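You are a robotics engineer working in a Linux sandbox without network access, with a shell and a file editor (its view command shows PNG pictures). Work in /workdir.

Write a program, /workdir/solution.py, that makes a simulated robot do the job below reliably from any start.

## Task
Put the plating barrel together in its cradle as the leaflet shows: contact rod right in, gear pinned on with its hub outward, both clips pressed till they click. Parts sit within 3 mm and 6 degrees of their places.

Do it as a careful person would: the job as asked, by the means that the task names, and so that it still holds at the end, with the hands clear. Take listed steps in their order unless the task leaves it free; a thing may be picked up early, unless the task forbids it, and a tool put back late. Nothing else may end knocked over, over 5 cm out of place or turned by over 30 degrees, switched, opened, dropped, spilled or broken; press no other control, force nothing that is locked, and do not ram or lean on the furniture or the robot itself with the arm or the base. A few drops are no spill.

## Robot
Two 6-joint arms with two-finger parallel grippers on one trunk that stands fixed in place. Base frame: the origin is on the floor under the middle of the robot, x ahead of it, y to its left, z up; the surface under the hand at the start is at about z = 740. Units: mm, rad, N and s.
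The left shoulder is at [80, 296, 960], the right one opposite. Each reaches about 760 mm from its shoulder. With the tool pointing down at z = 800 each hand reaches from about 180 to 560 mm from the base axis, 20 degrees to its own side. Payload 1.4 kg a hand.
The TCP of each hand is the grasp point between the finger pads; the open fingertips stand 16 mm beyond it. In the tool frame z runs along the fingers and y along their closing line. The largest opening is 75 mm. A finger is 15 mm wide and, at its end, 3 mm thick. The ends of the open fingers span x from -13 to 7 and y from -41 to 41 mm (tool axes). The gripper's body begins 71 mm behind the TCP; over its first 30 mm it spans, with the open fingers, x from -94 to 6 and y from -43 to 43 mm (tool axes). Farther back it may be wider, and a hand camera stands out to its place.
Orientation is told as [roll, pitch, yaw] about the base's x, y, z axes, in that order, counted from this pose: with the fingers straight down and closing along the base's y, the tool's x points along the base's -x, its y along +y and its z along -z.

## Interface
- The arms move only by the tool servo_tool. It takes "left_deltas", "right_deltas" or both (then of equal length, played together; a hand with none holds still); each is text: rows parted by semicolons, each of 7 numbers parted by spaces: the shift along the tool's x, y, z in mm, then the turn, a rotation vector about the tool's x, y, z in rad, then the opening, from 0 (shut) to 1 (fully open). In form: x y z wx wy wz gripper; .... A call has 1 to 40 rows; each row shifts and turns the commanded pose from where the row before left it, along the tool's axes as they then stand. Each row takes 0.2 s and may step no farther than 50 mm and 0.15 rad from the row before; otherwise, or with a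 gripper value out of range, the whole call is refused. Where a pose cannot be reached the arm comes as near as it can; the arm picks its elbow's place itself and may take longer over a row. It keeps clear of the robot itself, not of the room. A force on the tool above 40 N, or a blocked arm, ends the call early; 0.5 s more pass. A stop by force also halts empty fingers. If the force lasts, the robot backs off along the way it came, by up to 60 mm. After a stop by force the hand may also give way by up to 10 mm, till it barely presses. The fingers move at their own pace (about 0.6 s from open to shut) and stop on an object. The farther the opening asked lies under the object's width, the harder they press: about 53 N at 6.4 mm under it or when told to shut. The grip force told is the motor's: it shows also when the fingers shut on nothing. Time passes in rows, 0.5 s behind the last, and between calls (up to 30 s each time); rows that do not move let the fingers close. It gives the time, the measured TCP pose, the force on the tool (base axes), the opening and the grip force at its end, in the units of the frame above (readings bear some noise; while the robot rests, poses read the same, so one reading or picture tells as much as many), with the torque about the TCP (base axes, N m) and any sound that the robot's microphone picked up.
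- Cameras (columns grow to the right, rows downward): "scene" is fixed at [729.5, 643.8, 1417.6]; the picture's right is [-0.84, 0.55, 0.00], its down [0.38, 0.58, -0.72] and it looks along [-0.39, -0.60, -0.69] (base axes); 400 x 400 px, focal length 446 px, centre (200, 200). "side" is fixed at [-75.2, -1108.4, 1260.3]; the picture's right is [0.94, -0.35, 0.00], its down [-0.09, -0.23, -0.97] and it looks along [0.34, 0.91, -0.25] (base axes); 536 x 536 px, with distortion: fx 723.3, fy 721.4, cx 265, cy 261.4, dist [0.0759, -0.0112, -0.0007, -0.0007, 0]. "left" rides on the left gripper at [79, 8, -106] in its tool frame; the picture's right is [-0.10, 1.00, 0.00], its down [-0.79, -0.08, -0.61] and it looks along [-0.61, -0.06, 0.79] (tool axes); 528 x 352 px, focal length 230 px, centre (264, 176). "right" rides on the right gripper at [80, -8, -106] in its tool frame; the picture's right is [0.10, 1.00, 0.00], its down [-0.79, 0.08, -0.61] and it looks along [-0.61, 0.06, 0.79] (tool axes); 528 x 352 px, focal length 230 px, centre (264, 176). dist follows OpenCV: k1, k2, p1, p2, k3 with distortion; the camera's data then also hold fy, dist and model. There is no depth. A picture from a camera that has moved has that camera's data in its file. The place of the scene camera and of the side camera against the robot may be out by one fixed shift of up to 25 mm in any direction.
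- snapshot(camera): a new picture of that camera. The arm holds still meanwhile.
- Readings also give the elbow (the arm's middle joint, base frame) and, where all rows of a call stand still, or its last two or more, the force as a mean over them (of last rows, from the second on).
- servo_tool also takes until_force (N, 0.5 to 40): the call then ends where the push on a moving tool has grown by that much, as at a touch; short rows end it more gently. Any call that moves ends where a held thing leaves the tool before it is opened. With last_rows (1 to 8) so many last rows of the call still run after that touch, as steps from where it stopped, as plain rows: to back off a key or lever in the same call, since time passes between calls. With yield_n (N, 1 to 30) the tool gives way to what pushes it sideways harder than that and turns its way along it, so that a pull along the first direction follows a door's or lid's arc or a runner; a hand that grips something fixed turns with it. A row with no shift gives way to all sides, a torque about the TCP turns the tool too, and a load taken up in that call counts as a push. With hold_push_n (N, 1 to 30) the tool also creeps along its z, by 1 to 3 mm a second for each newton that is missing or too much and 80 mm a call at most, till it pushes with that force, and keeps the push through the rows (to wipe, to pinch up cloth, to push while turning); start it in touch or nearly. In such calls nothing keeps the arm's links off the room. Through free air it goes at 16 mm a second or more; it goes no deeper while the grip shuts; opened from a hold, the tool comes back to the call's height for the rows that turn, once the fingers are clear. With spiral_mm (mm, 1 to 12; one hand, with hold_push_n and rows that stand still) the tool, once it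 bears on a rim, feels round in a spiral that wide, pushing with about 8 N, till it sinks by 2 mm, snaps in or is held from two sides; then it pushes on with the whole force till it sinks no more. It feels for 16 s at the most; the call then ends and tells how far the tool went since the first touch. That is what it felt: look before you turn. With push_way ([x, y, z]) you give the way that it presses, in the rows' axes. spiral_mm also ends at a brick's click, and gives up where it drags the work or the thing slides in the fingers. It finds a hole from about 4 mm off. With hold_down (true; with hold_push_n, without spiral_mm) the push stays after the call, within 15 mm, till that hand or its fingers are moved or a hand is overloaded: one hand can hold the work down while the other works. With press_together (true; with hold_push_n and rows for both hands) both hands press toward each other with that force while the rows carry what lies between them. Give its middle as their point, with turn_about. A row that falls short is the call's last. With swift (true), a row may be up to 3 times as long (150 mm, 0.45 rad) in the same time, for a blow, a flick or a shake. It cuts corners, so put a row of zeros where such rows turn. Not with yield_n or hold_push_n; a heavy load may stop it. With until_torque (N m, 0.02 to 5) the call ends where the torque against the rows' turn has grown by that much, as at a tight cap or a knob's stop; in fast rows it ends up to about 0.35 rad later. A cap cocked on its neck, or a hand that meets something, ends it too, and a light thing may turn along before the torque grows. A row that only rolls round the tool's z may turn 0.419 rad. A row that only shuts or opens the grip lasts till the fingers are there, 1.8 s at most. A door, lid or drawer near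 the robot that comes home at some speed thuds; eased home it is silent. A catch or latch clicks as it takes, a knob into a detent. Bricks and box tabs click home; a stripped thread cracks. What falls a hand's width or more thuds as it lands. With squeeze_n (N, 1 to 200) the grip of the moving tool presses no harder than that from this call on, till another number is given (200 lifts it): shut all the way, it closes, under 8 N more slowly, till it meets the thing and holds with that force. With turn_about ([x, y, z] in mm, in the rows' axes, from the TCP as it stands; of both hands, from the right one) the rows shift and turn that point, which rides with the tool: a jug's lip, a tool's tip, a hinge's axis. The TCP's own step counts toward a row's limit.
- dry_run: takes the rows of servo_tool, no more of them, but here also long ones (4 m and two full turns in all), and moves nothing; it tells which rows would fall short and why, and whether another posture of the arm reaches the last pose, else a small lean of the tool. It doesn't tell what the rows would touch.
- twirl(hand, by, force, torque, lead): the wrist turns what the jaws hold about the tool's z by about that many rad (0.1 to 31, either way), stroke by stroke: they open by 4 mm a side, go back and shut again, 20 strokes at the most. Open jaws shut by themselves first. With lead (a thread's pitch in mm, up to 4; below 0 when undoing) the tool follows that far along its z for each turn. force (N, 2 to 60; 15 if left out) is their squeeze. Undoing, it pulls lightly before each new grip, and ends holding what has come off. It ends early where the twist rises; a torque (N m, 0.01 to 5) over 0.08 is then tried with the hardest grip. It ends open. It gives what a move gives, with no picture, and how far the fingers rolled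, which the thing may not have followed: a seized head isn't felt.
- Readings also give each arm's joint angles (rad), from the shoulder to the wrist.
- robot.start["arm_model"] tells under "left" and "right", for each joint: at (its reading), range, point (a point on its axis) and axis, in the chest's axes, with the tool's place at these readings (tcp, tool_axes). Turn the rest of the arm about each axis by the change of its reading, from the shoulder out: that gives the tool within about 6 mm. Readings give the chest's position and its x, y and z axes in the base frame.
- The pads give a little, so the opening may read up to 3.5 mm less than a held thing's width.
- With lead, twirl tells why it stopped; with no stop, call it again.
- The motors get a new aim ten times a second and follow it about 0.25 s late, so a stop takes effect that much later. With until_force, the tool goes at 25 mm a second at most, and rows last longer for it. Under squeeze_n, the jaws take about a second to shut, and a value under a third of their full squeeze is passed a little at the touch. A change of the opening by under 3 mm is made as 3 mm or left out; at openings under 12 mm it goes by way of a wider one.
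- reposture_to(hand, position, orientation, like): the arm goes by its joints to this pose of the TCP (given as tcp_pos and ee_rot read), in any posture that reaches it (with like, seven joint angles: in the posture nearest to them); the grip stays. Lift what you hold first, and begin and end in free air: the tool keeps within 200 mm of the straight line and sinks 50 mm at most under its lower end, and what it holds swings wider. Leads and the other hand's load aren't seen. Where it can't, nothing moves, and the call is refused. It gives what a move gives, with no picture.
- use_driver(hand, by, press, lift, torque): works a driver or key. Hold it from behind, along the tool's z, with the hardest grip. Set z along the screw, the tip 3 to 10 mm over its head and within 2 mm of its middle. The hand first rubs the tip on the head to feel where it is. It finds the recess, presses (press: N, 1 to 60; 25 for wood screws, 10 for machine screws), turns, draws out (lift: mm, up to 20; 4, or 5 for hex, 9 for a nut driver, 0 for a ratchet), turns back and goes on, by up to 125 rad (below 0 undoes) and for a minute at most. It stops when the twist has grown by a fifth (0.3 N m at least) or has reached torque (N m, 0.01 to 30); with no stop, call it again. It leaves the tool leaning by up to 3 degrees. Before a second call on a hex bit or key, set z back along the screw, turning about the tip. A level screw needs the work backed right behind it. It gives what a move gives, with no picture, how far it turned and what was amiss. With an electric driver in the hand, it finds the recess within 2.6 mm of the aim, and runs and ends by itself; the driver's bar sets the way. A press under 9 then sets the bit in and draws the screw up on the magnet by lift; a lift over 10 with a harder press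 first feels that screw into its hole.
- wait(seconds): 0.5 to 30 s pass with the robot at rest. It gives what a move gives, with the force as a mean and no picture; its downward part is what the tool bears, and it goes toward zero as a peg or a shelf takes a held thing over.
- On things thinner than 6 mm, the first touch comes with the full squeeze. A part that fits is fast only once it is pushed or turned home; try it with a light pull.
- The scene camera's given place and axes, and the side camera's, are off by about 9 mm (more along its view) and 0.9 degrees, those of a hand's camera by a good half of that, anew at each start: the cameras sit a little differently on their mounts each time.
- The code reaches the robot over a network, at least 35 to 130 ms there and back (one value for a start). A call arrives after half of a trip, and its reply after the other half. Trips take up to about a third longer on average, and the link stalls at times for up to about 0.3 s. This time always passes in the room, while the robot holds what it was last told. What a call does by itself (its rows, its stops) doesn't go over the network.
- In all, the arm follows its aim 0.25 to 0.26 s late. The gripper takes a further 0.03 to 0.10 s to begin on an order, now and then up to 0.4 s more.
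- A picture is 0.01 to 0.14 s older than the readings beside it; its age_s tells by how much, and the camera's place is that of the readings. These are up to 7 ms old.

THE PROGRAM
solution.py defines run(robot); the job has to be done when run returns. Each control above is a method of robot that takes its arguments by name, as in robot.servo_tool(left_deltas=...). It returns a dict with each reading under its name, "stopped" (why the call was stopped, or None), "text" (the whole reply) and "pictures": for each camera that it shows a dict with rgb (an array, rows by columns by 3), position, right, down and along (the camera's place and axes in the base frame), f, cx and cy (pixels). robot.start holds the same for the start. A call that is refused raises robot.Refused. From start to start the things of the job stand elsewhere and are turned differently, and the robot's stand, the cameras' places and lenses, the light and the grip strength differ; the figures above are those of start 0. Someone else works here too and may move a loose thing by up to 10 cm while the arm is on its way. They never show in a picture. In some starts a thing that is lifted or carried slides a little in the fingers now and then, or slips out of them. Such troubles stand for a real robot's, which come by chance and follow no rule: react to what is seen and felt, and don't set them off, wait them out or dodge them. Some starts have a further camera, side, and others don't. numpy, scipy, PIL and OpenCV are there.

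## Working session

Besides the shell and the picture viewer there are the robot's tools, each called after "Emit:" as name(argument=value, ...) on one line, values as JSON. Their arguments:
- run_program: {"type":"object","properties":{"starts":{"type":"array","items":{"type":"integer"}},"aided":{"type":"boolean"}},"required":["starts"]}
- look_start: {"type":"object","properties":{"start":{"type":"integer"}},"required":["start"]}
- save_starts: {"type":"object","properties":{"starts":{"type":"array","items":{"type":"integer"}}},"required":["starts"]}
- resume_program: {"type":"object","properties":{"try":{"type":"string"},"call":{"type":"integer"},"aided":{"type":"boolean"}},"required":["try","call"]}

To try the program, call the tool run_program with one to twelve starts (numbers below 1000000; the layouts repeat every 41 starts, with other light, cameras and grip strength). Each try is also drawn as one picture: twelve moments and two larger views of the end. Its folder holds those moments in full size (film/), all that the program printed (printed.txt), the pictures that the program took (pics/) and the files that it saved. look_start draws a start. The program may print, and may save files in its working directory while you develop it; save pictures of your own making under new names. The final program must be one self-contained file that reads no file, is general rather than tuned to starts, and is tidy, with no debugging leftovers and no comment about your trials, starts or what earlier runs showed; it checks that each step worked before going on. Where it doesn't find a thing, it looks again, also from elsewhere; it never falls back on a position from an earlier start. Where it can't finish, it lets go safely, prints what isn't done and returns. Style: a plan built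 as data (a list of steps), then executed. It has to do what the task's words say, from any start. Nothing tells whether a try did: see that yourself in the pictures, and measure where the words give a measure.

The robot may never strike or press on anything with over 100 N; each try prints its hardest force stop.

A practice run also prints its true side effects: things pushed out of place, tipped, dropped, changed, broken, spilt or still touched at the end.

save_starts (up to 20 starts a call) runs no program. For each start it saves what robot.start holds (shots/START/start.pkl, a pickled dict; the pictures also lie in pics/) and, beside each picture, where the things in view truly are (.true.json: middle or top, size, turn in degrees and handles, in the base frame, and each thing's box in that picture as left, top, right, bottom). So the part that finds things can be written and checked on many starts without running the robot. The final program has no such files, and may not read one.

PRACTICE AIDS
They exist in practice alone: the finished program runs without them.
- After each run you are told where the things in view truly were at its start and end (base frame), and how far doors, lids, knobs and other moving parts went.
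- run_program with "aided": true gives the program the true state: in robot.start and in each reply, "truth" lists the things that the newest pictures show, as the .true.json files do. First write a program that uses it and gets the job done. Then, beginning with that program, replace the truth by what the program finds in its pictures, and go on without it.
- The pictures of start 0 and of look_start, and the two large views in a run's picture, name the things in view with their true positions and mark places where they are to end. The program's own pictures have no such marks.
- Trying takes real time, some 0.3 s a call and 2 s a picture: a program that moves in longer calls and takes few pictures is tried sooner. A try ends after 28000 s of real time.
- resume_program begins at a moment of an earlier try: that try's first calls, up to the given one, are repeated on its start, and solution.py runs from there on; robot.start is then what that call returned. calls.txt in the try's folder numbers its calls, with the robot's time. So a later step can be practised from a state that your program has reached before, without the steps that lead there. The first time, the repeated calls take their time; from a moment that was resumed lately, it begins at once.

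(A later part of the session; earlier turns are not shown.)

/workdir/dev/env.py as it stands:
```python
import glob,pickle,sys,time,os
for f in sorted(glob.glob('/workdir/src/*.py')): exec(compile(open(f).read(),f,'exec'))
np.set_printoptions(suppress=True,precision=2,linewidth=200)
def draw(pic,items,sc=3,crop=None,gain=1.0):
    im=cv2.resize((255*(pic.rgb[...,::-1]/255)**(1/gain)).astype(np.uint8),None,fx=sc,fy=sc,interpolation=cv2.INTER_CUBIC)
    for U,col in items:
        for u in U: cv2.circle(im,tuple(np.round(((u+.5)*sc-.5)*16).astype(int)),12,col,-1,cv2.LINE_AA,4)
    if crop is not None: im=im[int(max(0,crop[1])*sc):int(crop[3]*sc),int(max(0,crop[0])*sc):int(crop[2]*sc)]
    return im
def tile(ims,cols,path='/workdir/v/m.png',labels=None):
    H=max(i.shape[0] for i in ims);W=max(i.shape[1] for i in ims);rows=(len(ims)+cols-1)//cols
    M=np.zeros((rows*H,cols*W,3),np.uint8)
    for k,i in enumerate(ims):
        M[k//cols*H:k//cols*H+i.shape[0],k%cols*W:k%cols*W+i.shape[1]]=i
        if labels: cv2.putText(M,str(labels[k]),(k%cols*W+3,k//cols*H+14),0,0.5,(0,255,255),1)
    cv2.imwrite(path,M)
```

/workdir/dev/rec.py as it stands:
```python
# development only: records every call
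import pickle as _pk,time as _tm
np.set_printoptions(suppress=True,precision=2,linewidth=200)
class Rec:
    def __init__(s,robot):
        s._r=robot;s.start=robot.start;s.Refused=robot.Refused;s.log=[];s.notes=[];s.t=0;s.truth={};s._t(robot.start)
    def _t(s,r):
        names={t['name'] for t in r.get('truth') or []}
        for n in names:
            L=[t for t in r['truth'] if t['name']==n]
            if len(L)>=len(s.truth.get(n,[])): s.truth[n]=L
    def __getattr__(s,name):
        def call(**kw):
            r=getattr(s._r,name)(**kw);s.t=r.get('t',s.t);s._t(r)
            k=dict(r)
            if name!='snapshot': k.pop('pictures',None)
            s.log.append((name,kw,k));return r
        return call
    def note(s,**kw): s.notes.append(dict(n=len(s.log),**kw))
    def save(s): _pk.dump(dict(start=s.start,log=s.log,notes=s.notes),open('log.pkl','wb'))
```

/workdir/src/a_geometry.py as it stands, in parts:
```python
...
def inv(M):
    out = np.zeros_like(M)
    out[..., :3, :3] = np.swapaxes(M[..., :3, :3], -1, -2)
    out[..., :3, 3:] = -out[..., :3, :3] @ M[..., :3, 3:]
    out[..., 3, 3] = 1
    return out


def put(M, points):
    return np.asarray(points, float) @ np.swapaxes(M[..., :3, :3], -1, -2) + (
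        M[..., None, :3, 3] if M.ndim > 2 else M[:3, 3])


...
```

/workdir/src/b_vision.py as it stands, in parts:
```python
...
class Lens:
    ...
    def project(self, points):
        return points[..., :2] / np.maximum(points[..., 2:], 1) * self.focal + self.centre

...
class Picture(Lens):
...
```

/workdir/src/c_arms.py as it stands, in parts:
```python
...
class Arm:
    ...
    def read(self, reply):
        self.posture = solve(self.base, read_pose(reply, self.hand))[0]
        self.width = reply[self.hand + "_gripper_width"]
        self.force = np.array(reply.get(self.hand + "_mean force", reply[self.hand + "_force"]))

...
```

View /workdir/start0/pics/000_scene.png

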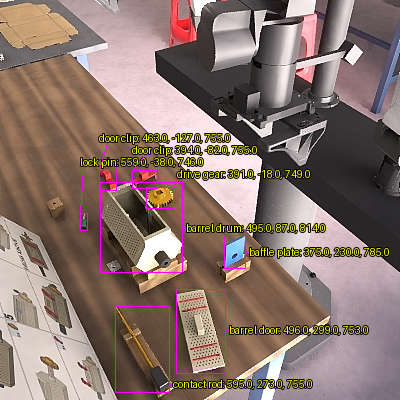

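```bash
cd /workdir; cat dev/fake.py dev/layouts.py dev/t10.py dev/mont.py; ls runs; ls runs/010_start8; cat runs/010_start8/printed.txt; ls shots/0 shots/0/pics; cat shots/0/pics/*scene.true.json
```

```text
# a crude offline stand-in for the robot (kinematics + flat rendering), to catch logic errors
exec(open('/workdir/dev/env.py').read())
sys.path.insert(0,'/workdir/dev');from layouts import layout
def render(lens,cam,things,ss=2):
    W,H=lens.size*ss;u,v=np.meshgrid((np.arange(W)+.5)/ss-.5,(np.arange(H)+.5)/ss-.5)
    R=np.dstack([(u-lens.centre[0])/lens.focal,(v-lens.centre[1])/lens.focal,np.ones_like(u)]).astype(np.float32)
    Z=np.full((H,W),1e5,np.float32);I=np.full((H,W,3),170,np.float32);light=cam[:3,:3].T@unit([-.3,.5,.8])
    for hull,pose,col in things:
        P=put(inv(cam)@pose,hull)
        if P[:,2].max()<5: continue
        if P[:,2].min()<5: lo,hi=np.array([0,0]),np.array([W,H])
        else: U=(lens.project(P)+.5)*ss;lo=np.clip(U.min(0)-1,0,[W,H]).astype(int);hi=np.clip(U.max(0)+2,0,[W,H]).astype(int)
        if (hi<=lo).any(): continue
        E=faces(P).astype(np.float32);k=np.s_[lo[1]:hi[1],lo[0]:hi[0]];den=R[k]@E[:,:3].T;t=-E[:,3]/np.where(np.abs(den)<1e-9,1e-9,den)
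        a=np.where(den<0,t,0);f=a.argmax(-1);a=a.max(-1);hit=(a<np.where(den>=0,t,1e5).min(-1))&(a<Z[k])&(a>1)
        Z[k][hit]=a[hit];I[k][hit]=(np.array(col)*(0.62+0.38*E[:,:3]@light)[:,None])[f[hit]]
    I=cv2.resize((I/255)**2.2,tuple(lens.size),interpolation=cv2.INTER_AREA)
    return (255*cv2.GaussianBlur(I,(0,0),.6)**(1/2.2)+np.random.normal(0,1.5,I.shape)).clip(0,255).astype(np.uint8)
class Fake:
    class Refused(Exception): pass
    def __init__(s,n):
        s.start=pickle.load(open(f'/workdir/shots/{n}/start.pkl','rb'));g=np.random.default_rng(n);s.t=0;s.calls=0;s.pics=0
        s.D,s.th=layout(n);s.A={h:Arm(h,s.start) for h in HANDS};s.lens=Lens(s.start['pictures']['left']);s.cmd={}
        for h,a in s.A.items(): a.errors=g.normal(size=18)*Arm.DOUBT*.5;a.mount=a.mount@twist(g.normal(size=6)*[3,3,6,.005,.005,.005]);s.cmd[h]=read_pose(s.start,h)
        s.drum=shift(*s.D,808);s.setup();s.start=dict(s.start,pictures={h:s.pic(h) for h in HANDS},truth=[t for L in s.th.values() for t in L])
    def setup(s): pass
    def extra(s): return []
    def moved(s,a,opening): a.width=opening
    def pic(s,h):
        T=[(corners((-175,700),(-900,320),(-100,-68)),s.drum,(150,112,80))]+[(x,s.drum,(225,222,195) if i<2 else(80,80,85) if i<5 else(190,150,100)) for i,x in enumerate(DRUM.hulls)]
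        T+=[(corners((-21,21),(-65,65),(51,52.02)),s.drum,(90,90,75)),(np.array([(x,y,z) for x,z in((160,-68),(353,197),(353,-68)) for y in(-210,210)]),s.drum,(235,235,235))]+s.extra()
        a=s.A[h];T+=[(x,a.tool(),(95,95,100)) for x in gripper_shape(a.side,a.width).hulls];s.pics+=1
        return dict(rgb=render(s.lens,a.tool()@a.mount,T),f=229.7,cx=264,cy=176)
    def snapshot(s,camera): return dict(pictures={camera:s.pic(camera)},stopped=None,text='')
    def servo_tool(s,**kw):
        r=dict(stopped=None,text='',pictures={});s.calls+=1;s.sound=''
        for h,a in s.A.items():
            if h+'_deltas' in kw:
                rows=np.array([x.split() for x in kw[h+'_deltas'].split(';')],float);s.t+=.5+.2*len(rows)
                assert len(rows)<=40 and np.linalg.norm(rows[:,:3],axis=1).max()<=50 and np.linalg.norm(rows[:,3:6],axis=1).max()<=.15
                for row in rows:
                    s.cmd[h]=s.cmd[h]@twist(row[:6]);q,room=solve(a.base,s.cmd[h]);assert room>0,('out of reach',q)
                    b=np.array([1,5,2,11,9,10])/1000;a.posture=np.clip(a.posture,q-b,q+b);a.told=q;s.moved(a,row[6]*75)
            P=chain(a.base,a.posture)[-1]
            r.update({h+'_tcp_pos':P[:3,3].round(1),h+'_ee_rot':Rotation.from_matrix((P@DOWN)[:3,:3]).as_euler('xyz').round(3),h+'_gripper_width':a.width,h+'_force':np.zeros(3),h+'_torque':np.zeros(3)})
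        r['t']=s.t;r['text']=s.sound;return r
if __name__=='__main__':
    exec(open('/workdir/dev/rec.py').read());exec(open(sys.argv[1]).read());os.chdir('/tmp');F=Fake(int(sys.argv[2]));run(F);print([a.errors[6:12]*57 for a in F.A.values()])
import json,glob,numpy as np
def layout(s):
    th={}
    for f in glob.glob(f'/workdir/shots/{s}/pics/*.true.json'):
        for t in json.load(open(f))['things']:
            th.setdefault(t['name'],{})[tuple(t['centre'])]=t
    th={k:list(v.values()) for k,v in th.items()};D=None
    for n,o in(('barrel drum',(0,13)),('baffle plate',(120,-130)),('contact rod',(-100,-173))):
        if n in th: D=np.array(th[n][0]['centre'][:2])+o;break
    return D,th
if __name__=='__main__':
  for s in range(40):
    D,th=layout(s)
    if D is None: print(s,list(th));continue
    o=f'{s:2d} D {D[0]:.0f},{D[1]:4.0f} '
    for n in('barrel door','drive gear','lock pin','door clip'):
        for t in th.get(n,[]):
            c=np.array(t['centre'][:2])-D;o+=f"|{n.split()[1][0]} {c[0]:4.0f},{c[1]:4.0f},{t['yaw']:4.0f}"
    ex=[n for n in th if n not in('barrel door','drive gear','lock pin','door clip','barrel drum','baffle plate','contact rod')]
    for n in ex:
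        t=th[n][0];c=np.array(t['centre'][:2])-D;o+=f"|{n[:4]} {c[0]:4.0f},{c[1]:4.0f},{t['yaw']:4.0f}"
    print(o)
exec(open('/workdir/dev/env.py').read())
L=pickle.load(open(sys.argv[1]+'/log.pkl','rb'));h='right';A=Arm(h,L['start']);cmd=read_pose(L['start'],h);S=[]
for name,kw,r in L['log']:
    if name=='servo_tool' and h+'_deltas' in kw:
        rows=np.array([x.split() for x in kw[h+'_deltas'].split(';')],float)
        for row in rows: cmd=cmd@twist(row[:6])
        q=(np.array(r[h+'_joint angles'])[[0,1,3,4,5,6]]-[0,0,np.pi/2,np.pi/2,np.pi/2,0])*[1,1,1,1,-1,-1];A.read(r)
        S.append((len(rows),solve(A.base,cmd)[0],q,A.posture,A.jacobian(read_pose(r,h)[:3,3])@np.r_[A.force,r[h+'_torque']],r['t']))
i=[k for k,s in enumerate(S) if s[0]<7][0]
while not all(s[0]<8 for s in S[i:i+20]): i+=1
q0=S[i][1];print(q0)
f=lambda v,p='%4.0f':' '.join(p%x for x in v)
for a,b in zip(S[i:i+36],S[i+1:]): print(b[0],'%.1f'%(b[5]-a[5]),'dtold',f((b[1]-a[1])*1000),'| dq',f((b[2]-a[2])*1000),'| lag',f((b[1]-b[2])*1000),'| tau',f(b[4],'%5.2f'))
print(np.std([s[2]-s[3] for s in S],0)*1000)
import sys,cv2,numpy as np,os
# usage: mont.py scale cols files...
sc=float(sys.argv[1]);cols=int(sys.argv[2]);ims=[]
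for f in sys.argv[3:]:
    crop=None
    if '@' in f: f,c=f.split('@');crop=[int(x) for x in c.split(',')]
    im=cv2.imread(f)
    if crop: im=im[crop[1]:crop[3],crop[0]:crop[2]]
    im=cv2.resize(im,None,fx=sc,fy=sc,interpolation=cv2.INTER_CUBIC if sc>1 else cv2.INTER_AREA)
    cv2.putText(im,os.path.basename(f)[:-4],(4,14),0,0.5,(0,255,255),1);ims.append(im)
H=max(i.shape[0] for i in ims);W=max(i.shape[1] for i in ims)
rows=(len(ims)+cols-1)//cols
M=np.zeros((rows*H,cols*W,3),np.uint8)
for k,i in enumerate(ims): M[k//cols*H:k//cols*H+i.shape[0],k%cols*W:k%cols*W+i.shape[1]]=i
cv2.imwrite('/workdir/v/m.png',M)
003_start10
004_start3
005_start3
006_start3
007_start0
007_start22
008_start0
008_start22
009_start34
009_start35
009_start8
009_start9
010_start35
010_start8
010_start9
calls.txt
film
film.png
log.pkl
pics
printed.txt
solution.py
drum [439.34  48.82 808.  ] 3.7
left 45.1 [0.   0.66 0.6  0.5  0.65 0.53 0.65 0.64] [-0.   -0.   -1.71] [ 0.04 -1.   -0.   -0.04  0.31  0.57  1.   -1.88 -0.12  0.    0.68 -0.43  0.46  0.1   0.  ] [2.07 0.88 4.26 9.2  8.96 9.15] [ 1.05 -0.93  0.01 -1.19 -4.18 -0.04]
     [ 0.13 -0.27  0.06 -0.43 -0.11  0.08]
     [-0.56 -0.91 -0.48  0.06  0.04 -0.32]
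     [ 1.    0.48 -0.03 -0.42  0.11 -0.8 ]
     [-0.08  0.44 -0.46  0.31  0.07  0.46]
     [0.33 0.03 0.03 0.09 0.33 0.37]
     [ 0.03  0.07  0.1   0.07 -0.19 -0.07]
     [-0.14  0.13  0.67 -0.16  0.03  0.07]
right 90.6 [0.   0.62 0.62 0.57 0.64 0.67 0.58 0.57] [ 0.18  0.11 -2.69] [-0.07 -0.74 -0.   -0.61  0.69 -0.54  3.04 -0.35 -1.51 -0.    0.02  1.22  0.03  0.1  -0.  ] [ 0.5   5.39  2.33  8.25  9.45 10.14] [-1.64  1.16 -4.37 -0.8   2.26 -0.17]
     [ 0.44 -0.51  0.12 -0.05  0.01 -0.18]
     [ 0.9  -0.35  0.25  0.16 -0.13 -0.09]
     [ 0.13 -0.57  0.28  0.07  0.05  0.04]
     [-0.36  0.7  -0.   -0.18 -0.07 -0.09]
     [-1.04  1.02 -0.1  -0.23  0.09  0.24]
     [-1.05  0.26 -0.33 -0.12 -0.01  0.22]
     [ 1.16 -0.6  -0.46  0.06  0.13 -0.13]
[437.14  46.9  808.     0.     0.    -0.01] [445.0, 37.0, 814.0] 88.30086421966553
drive gear no free way for the right arm
0 [-1.88 -0.96 -1.03  0.13 -0.25 -0.36] [2.35 1.71 2.34]
1 [ 2.    1.86 -1.67 -0.14  0.14  0.04] [3.2  2.66 0.74]
2 [-0.84 -0.5   1.5   0.05 -0.1  -0.03] [1.79 0.77 1.2 ]
3 [-1.64 -0.61 -1.47  0.39 -0.04 -0.35] [2.28 1.67 1.23]
4 [-0.43  0.57  0.4  -0.25  0.19  0.17] [0.82 1.82 2.54]
5 [ 0.4   0.8  -0.27 -0.09  0.02  0.36] [0.94 0.84 3.8 ]
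6 [ 0.68 -0.25  0.12  0.02  0.07  0.08] [0.73 1.3  3.52]
7 [ 0.55 -0.36  0.26 -0.28  0.08  0.11] [0.71 1.31 1.07]
8 [-0.12  0.75  0.84 -0.07  0.04  0.2 ] [1.13 0.72 1.9 ]
9 [-1.17 -0.97 -0.62  0.19  0.09 -0.12] [1.64 1.11 1.73]
10 [-0.84  0.26 -0.7   0.04  0.05 -0.06] [1.13 2.77 0.98]
11 [-0.25  0.9   0.4  -0.02  0.02 -0.09] [1.01 0.5  0.97]
[ 0.5   4.59  2.95  8.62 10.49  7.81] [ 3.22  1.53 -1.58 -2.31  0.02 -6.2 ]
[323.76 -13.4  772.27] [-2.57 -3.29  1.17] [-1.45  5.79 -9.48 12.46 11.02  5.25] [-0.2   0.32  1.4   0.96 -0.08  0.02]
[323.34 -13.79 770.91] [-1.13 -1.08  1.66] [ 0.99  7.06 -8.    6.94  4.63  3.41] [-0.   -0.31  0.28  0.35  0.01 -0.01]
[323.12 -14.89 768.7 ] [-2.25 -1.82  1.42] [ 2.76  5.28 -5.11 -0.43  4.26  4.48] [ 0.09  0.03  0.87  0.68  0.05 -0.03]
[322.96 -14.4  767.39] [-0.39 -0.13  1.65] [ 1.46  6.88 -4.47 -1.59  4.42  3.68] [ 0.07 -0.44 -0.11  0.15  0.02  0.01]
[322.69 -14.32 765.09] [0.01 0.03 2.  ] [ 0.77  6.52 -5.32 -0.35  4.65  4.34] [-0.01 -0.72 -0.42 -0.03 -0.05  0.  ]
[322.97 -14.71 764.7 ] [-0.36  0.57  5.86] [ 2.09 10.82 -4.64 -5.11  4.24  3.08] [ 0.17 -2.13 -1.27 -0.12  0.06 -0.07]
[322.5  -14.52 763.99] [-0.17  0.11 11.69] [ 0.73 15.2  -5.83 -7.21  4.42  2.34] [-0.04 -4.14 -2.35 -0.13  0.02 -0.07]
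[322.78 -15.11 763.32] [-1.79 -1.49 15.34] [  2.75  18.15  -3.93 -13.63   3.02   0.67] [ 0.02 -5.05 -2.2   0.34  0.01  0.01]
[322.97 -15.31 762.92] [-2.33 -1.74 18.51] [  3.57  22.32  -3.   -18.46   2.46  -1.07] [ 0.09 -6.03 -2.57  0.47  0.04  0.01]
469.6 326.1299624443054
shots/0:
pics
start.pkl

shots/0/pics:
000_left.json
000_left.png
000_left.true.json
000_right.json
000_right.png
000_right.true.json
000_scene.json
000_scene.png
000_scene.true.json
000_side.json
000_side.png
000_side.true.json
{"time_s": 0.0, "things": [{"name": "baffle plate", "centre": [375.0, 230.0, 785.0], "size": [81.0, 41.0, 4.0], "yaw": -90.0, "tilt": 90, "foot_top_z": [745.0, 826.0], "box": [224, 235, 245, 268]}, {"name": "contact rod", "centre": [595.0, 273.0, 755.0], "size": [18.0, 18.0, 167.0], "yaw": 90.0, "tilt": 90, "foot_top_z": [746.0, 764.0], "box": [115, 306, 169, 392]}, {"name": "drive gear", "centre": [391.0, -18.0, 749.0], "size": [57.0, 57.0, 18.0], "yaw": 91.0, "tilt": 0, "foot_top_z": [740.0, 758.0], "box": [146, 187, 173, 208]}, {"name": "lock pin", "centre": [559.0, -38.0, 746.0], "size": [13.0, 13.0, 42.0], "yaw": 153.0, "tilt": 90, "foot_top_z": [740.0, 753.0], "box": [80, 213, 87, 230]}, {"name": "barrel door", "centre": [496.0, 299.0, 753.0], "size": [146.0, 50.0, 26.0], "yaw": -110.0, "tilt": 0, "foot_top_z": [740.0, 766.0], "box": [176, 289, 225, 373]}, {"name": "door clip", "centre": [394.0, -82.0, 755.0], "size": [14.0, 58.0, 31.0], "yaw": -83.0, "tilt": 0, "foot_top_z": [740.0, 771.0], "box": [132, 170, 157, 188]}, {"name": "door clip", "centre": [463.0, -127.0, 755.0], "size": [14.0, 58.0, 31.0], "yaw": 180.0, "tilt": 0, "foot_top_z": [740.0, 771.0], "box": [99, 169, 116, 190]}, {"name": "barrel drum", "centre": [495.0, 87.0, 814.0], "size": [216.0, 92.0, 92.0], "yaw":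 -90.0, "tilt": 0, "foot_top_z": [768.0, 860.0], "box": [100, 182, 182, 272]}]}
```

```bash
cd /workdir; cat > dev/cu.py <<'E'
exec(open('/workdir/dev/env.py').read())
def load(run):
    L=pickle.load(open(f'/workdir/runs/{run}/log.pkl','rb'));out=[]
    for n in L['notes']:
        n=dict(n);n['pic']=Picture(L['log'][n['n']-1][2]['pictures'][n['hand']]);n['run']=run;T=n['truth']
        n['off']=n['drum'][:3,3]-(np.array(T['barrel drum'][0]['centre'])+[0,13,-6])
        n['c']=np.array(T[n['name']][0]['centre'])+n['off'] if n['name'] in T else n['drum'][:3,3]+([0,85,0] if n['name']=='bush' else[0,-105,0])
        out.append(n)
    return out
if __name__=='__main__':
    N=[n for r in('010_start8','010_start35') for n in load(r) if n['name']==sys.argv[1]];R=int(sys.argv[2]);ims=[]
    for n in N:
        u=n['pic'].project(put(inv(n['camera']),n['c'][None]))[0]
        ims.append(draw(n['pic'],[],sc=int(sys.argv[3]),crop=(u[0]-R,u[1]-R,u[0]+R,u[1]+R),gain=1.2))
    tile(ims,4)
E
python dev/cu.py 'door clip' 60 3; cp v/m.png v/a.png; python dev/cu.py 'barrel door' 130 2; cp v/m.png v/b.png
```

```text
(no output)
```

View /workdir/v/a.png

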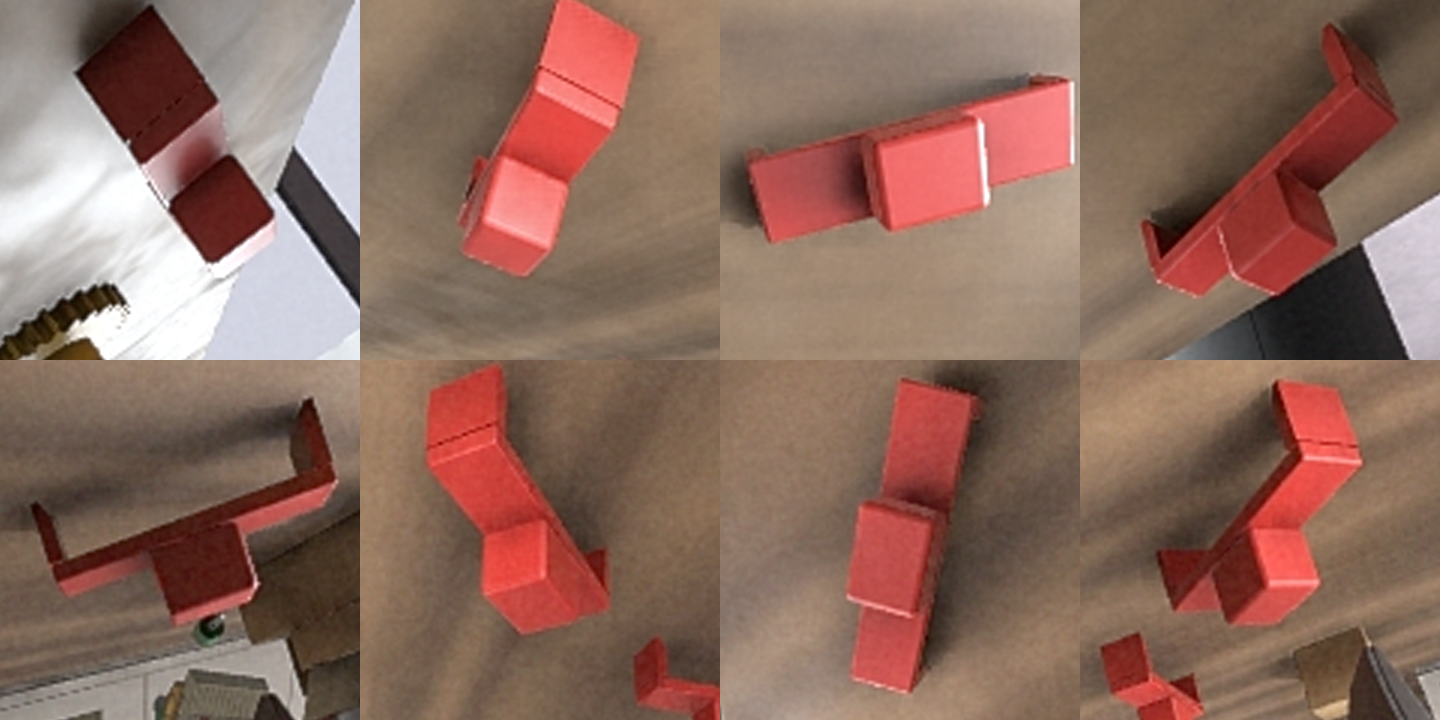

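View /workdir/v/b.png

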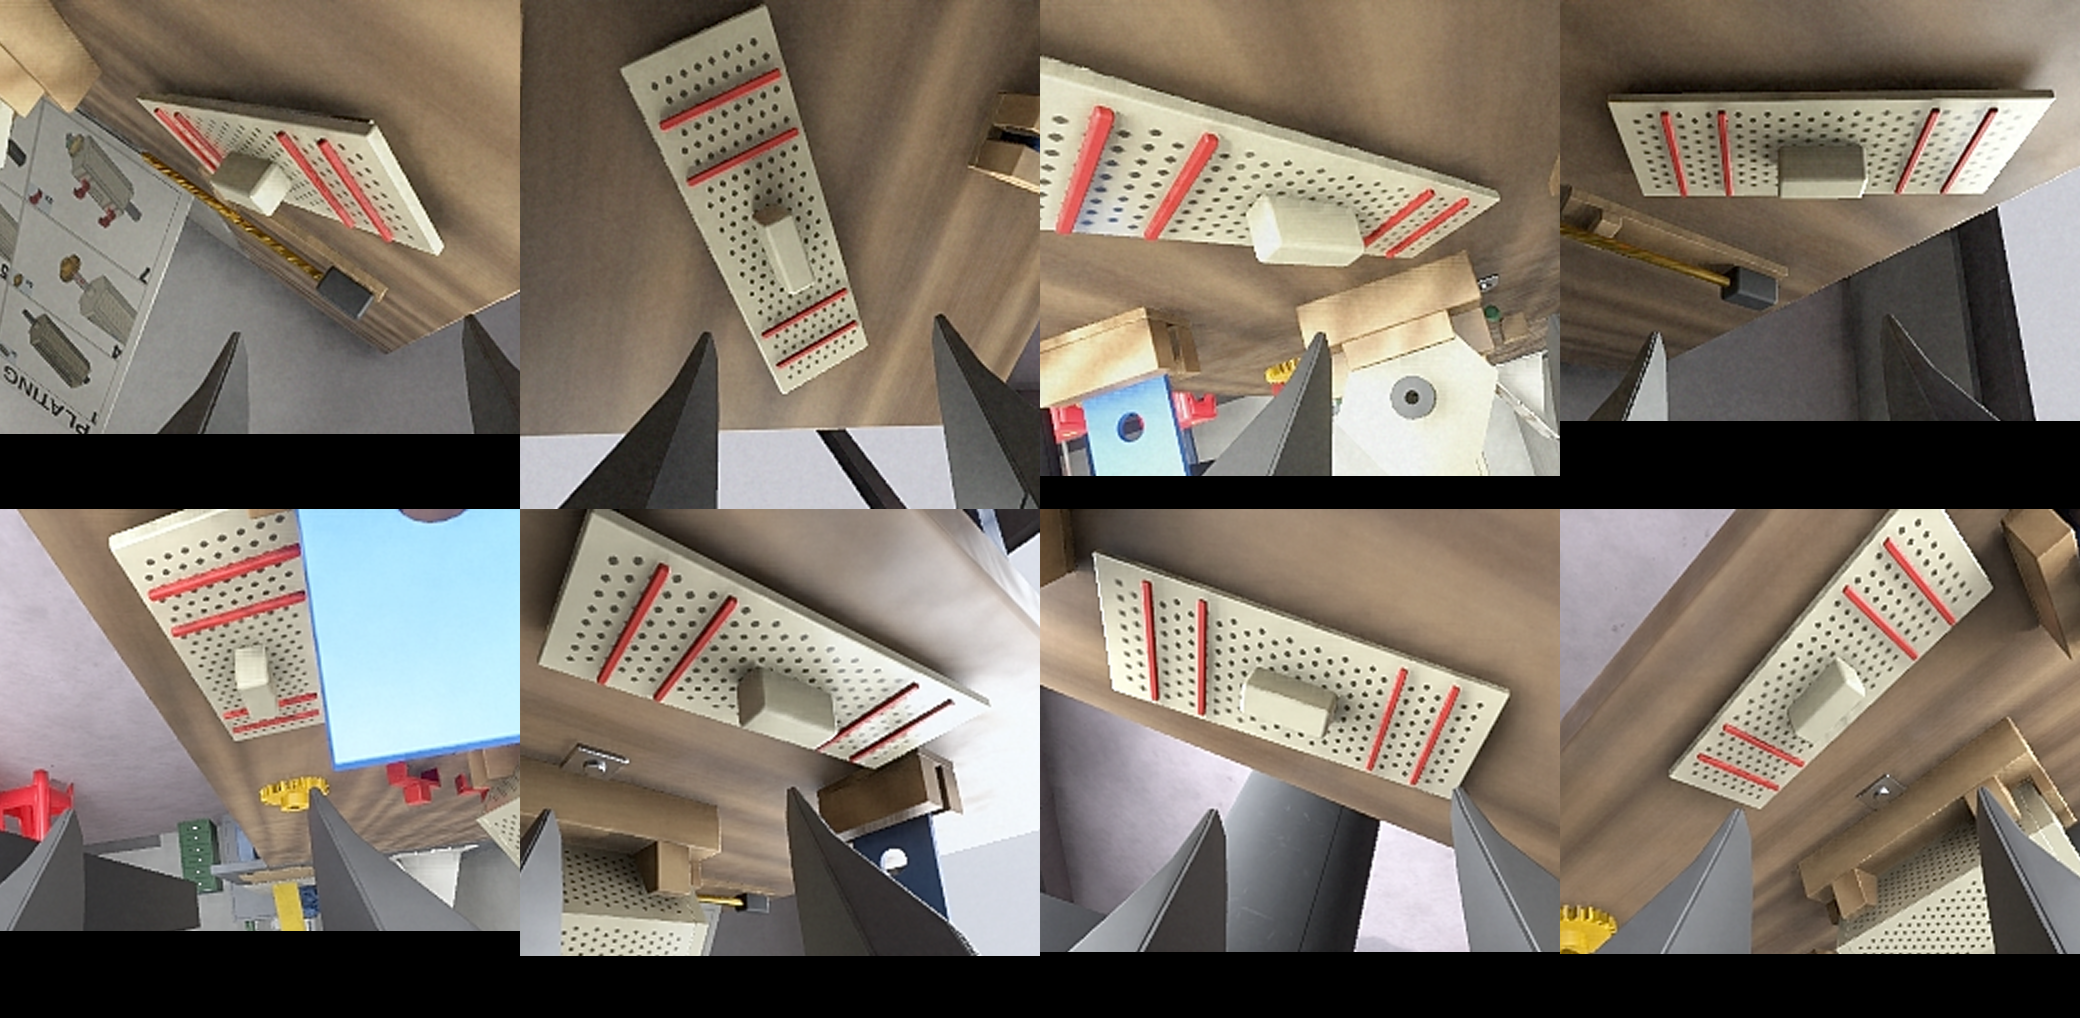

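```bash
cd /workdir; python dev/cu.py 'drive gear' 65 3; cp v/m.png v/a.png; python dev/cu.py 'lock pin' 45 4; cp v/m.png v/b.png; python dev/cu.py 'baffle plate' 100 2; cp v/m.png v/c.png; python dev/cu.py 'contact rod' 130 2; cp v/m.png v/d.png
```

```text
(no output)
```

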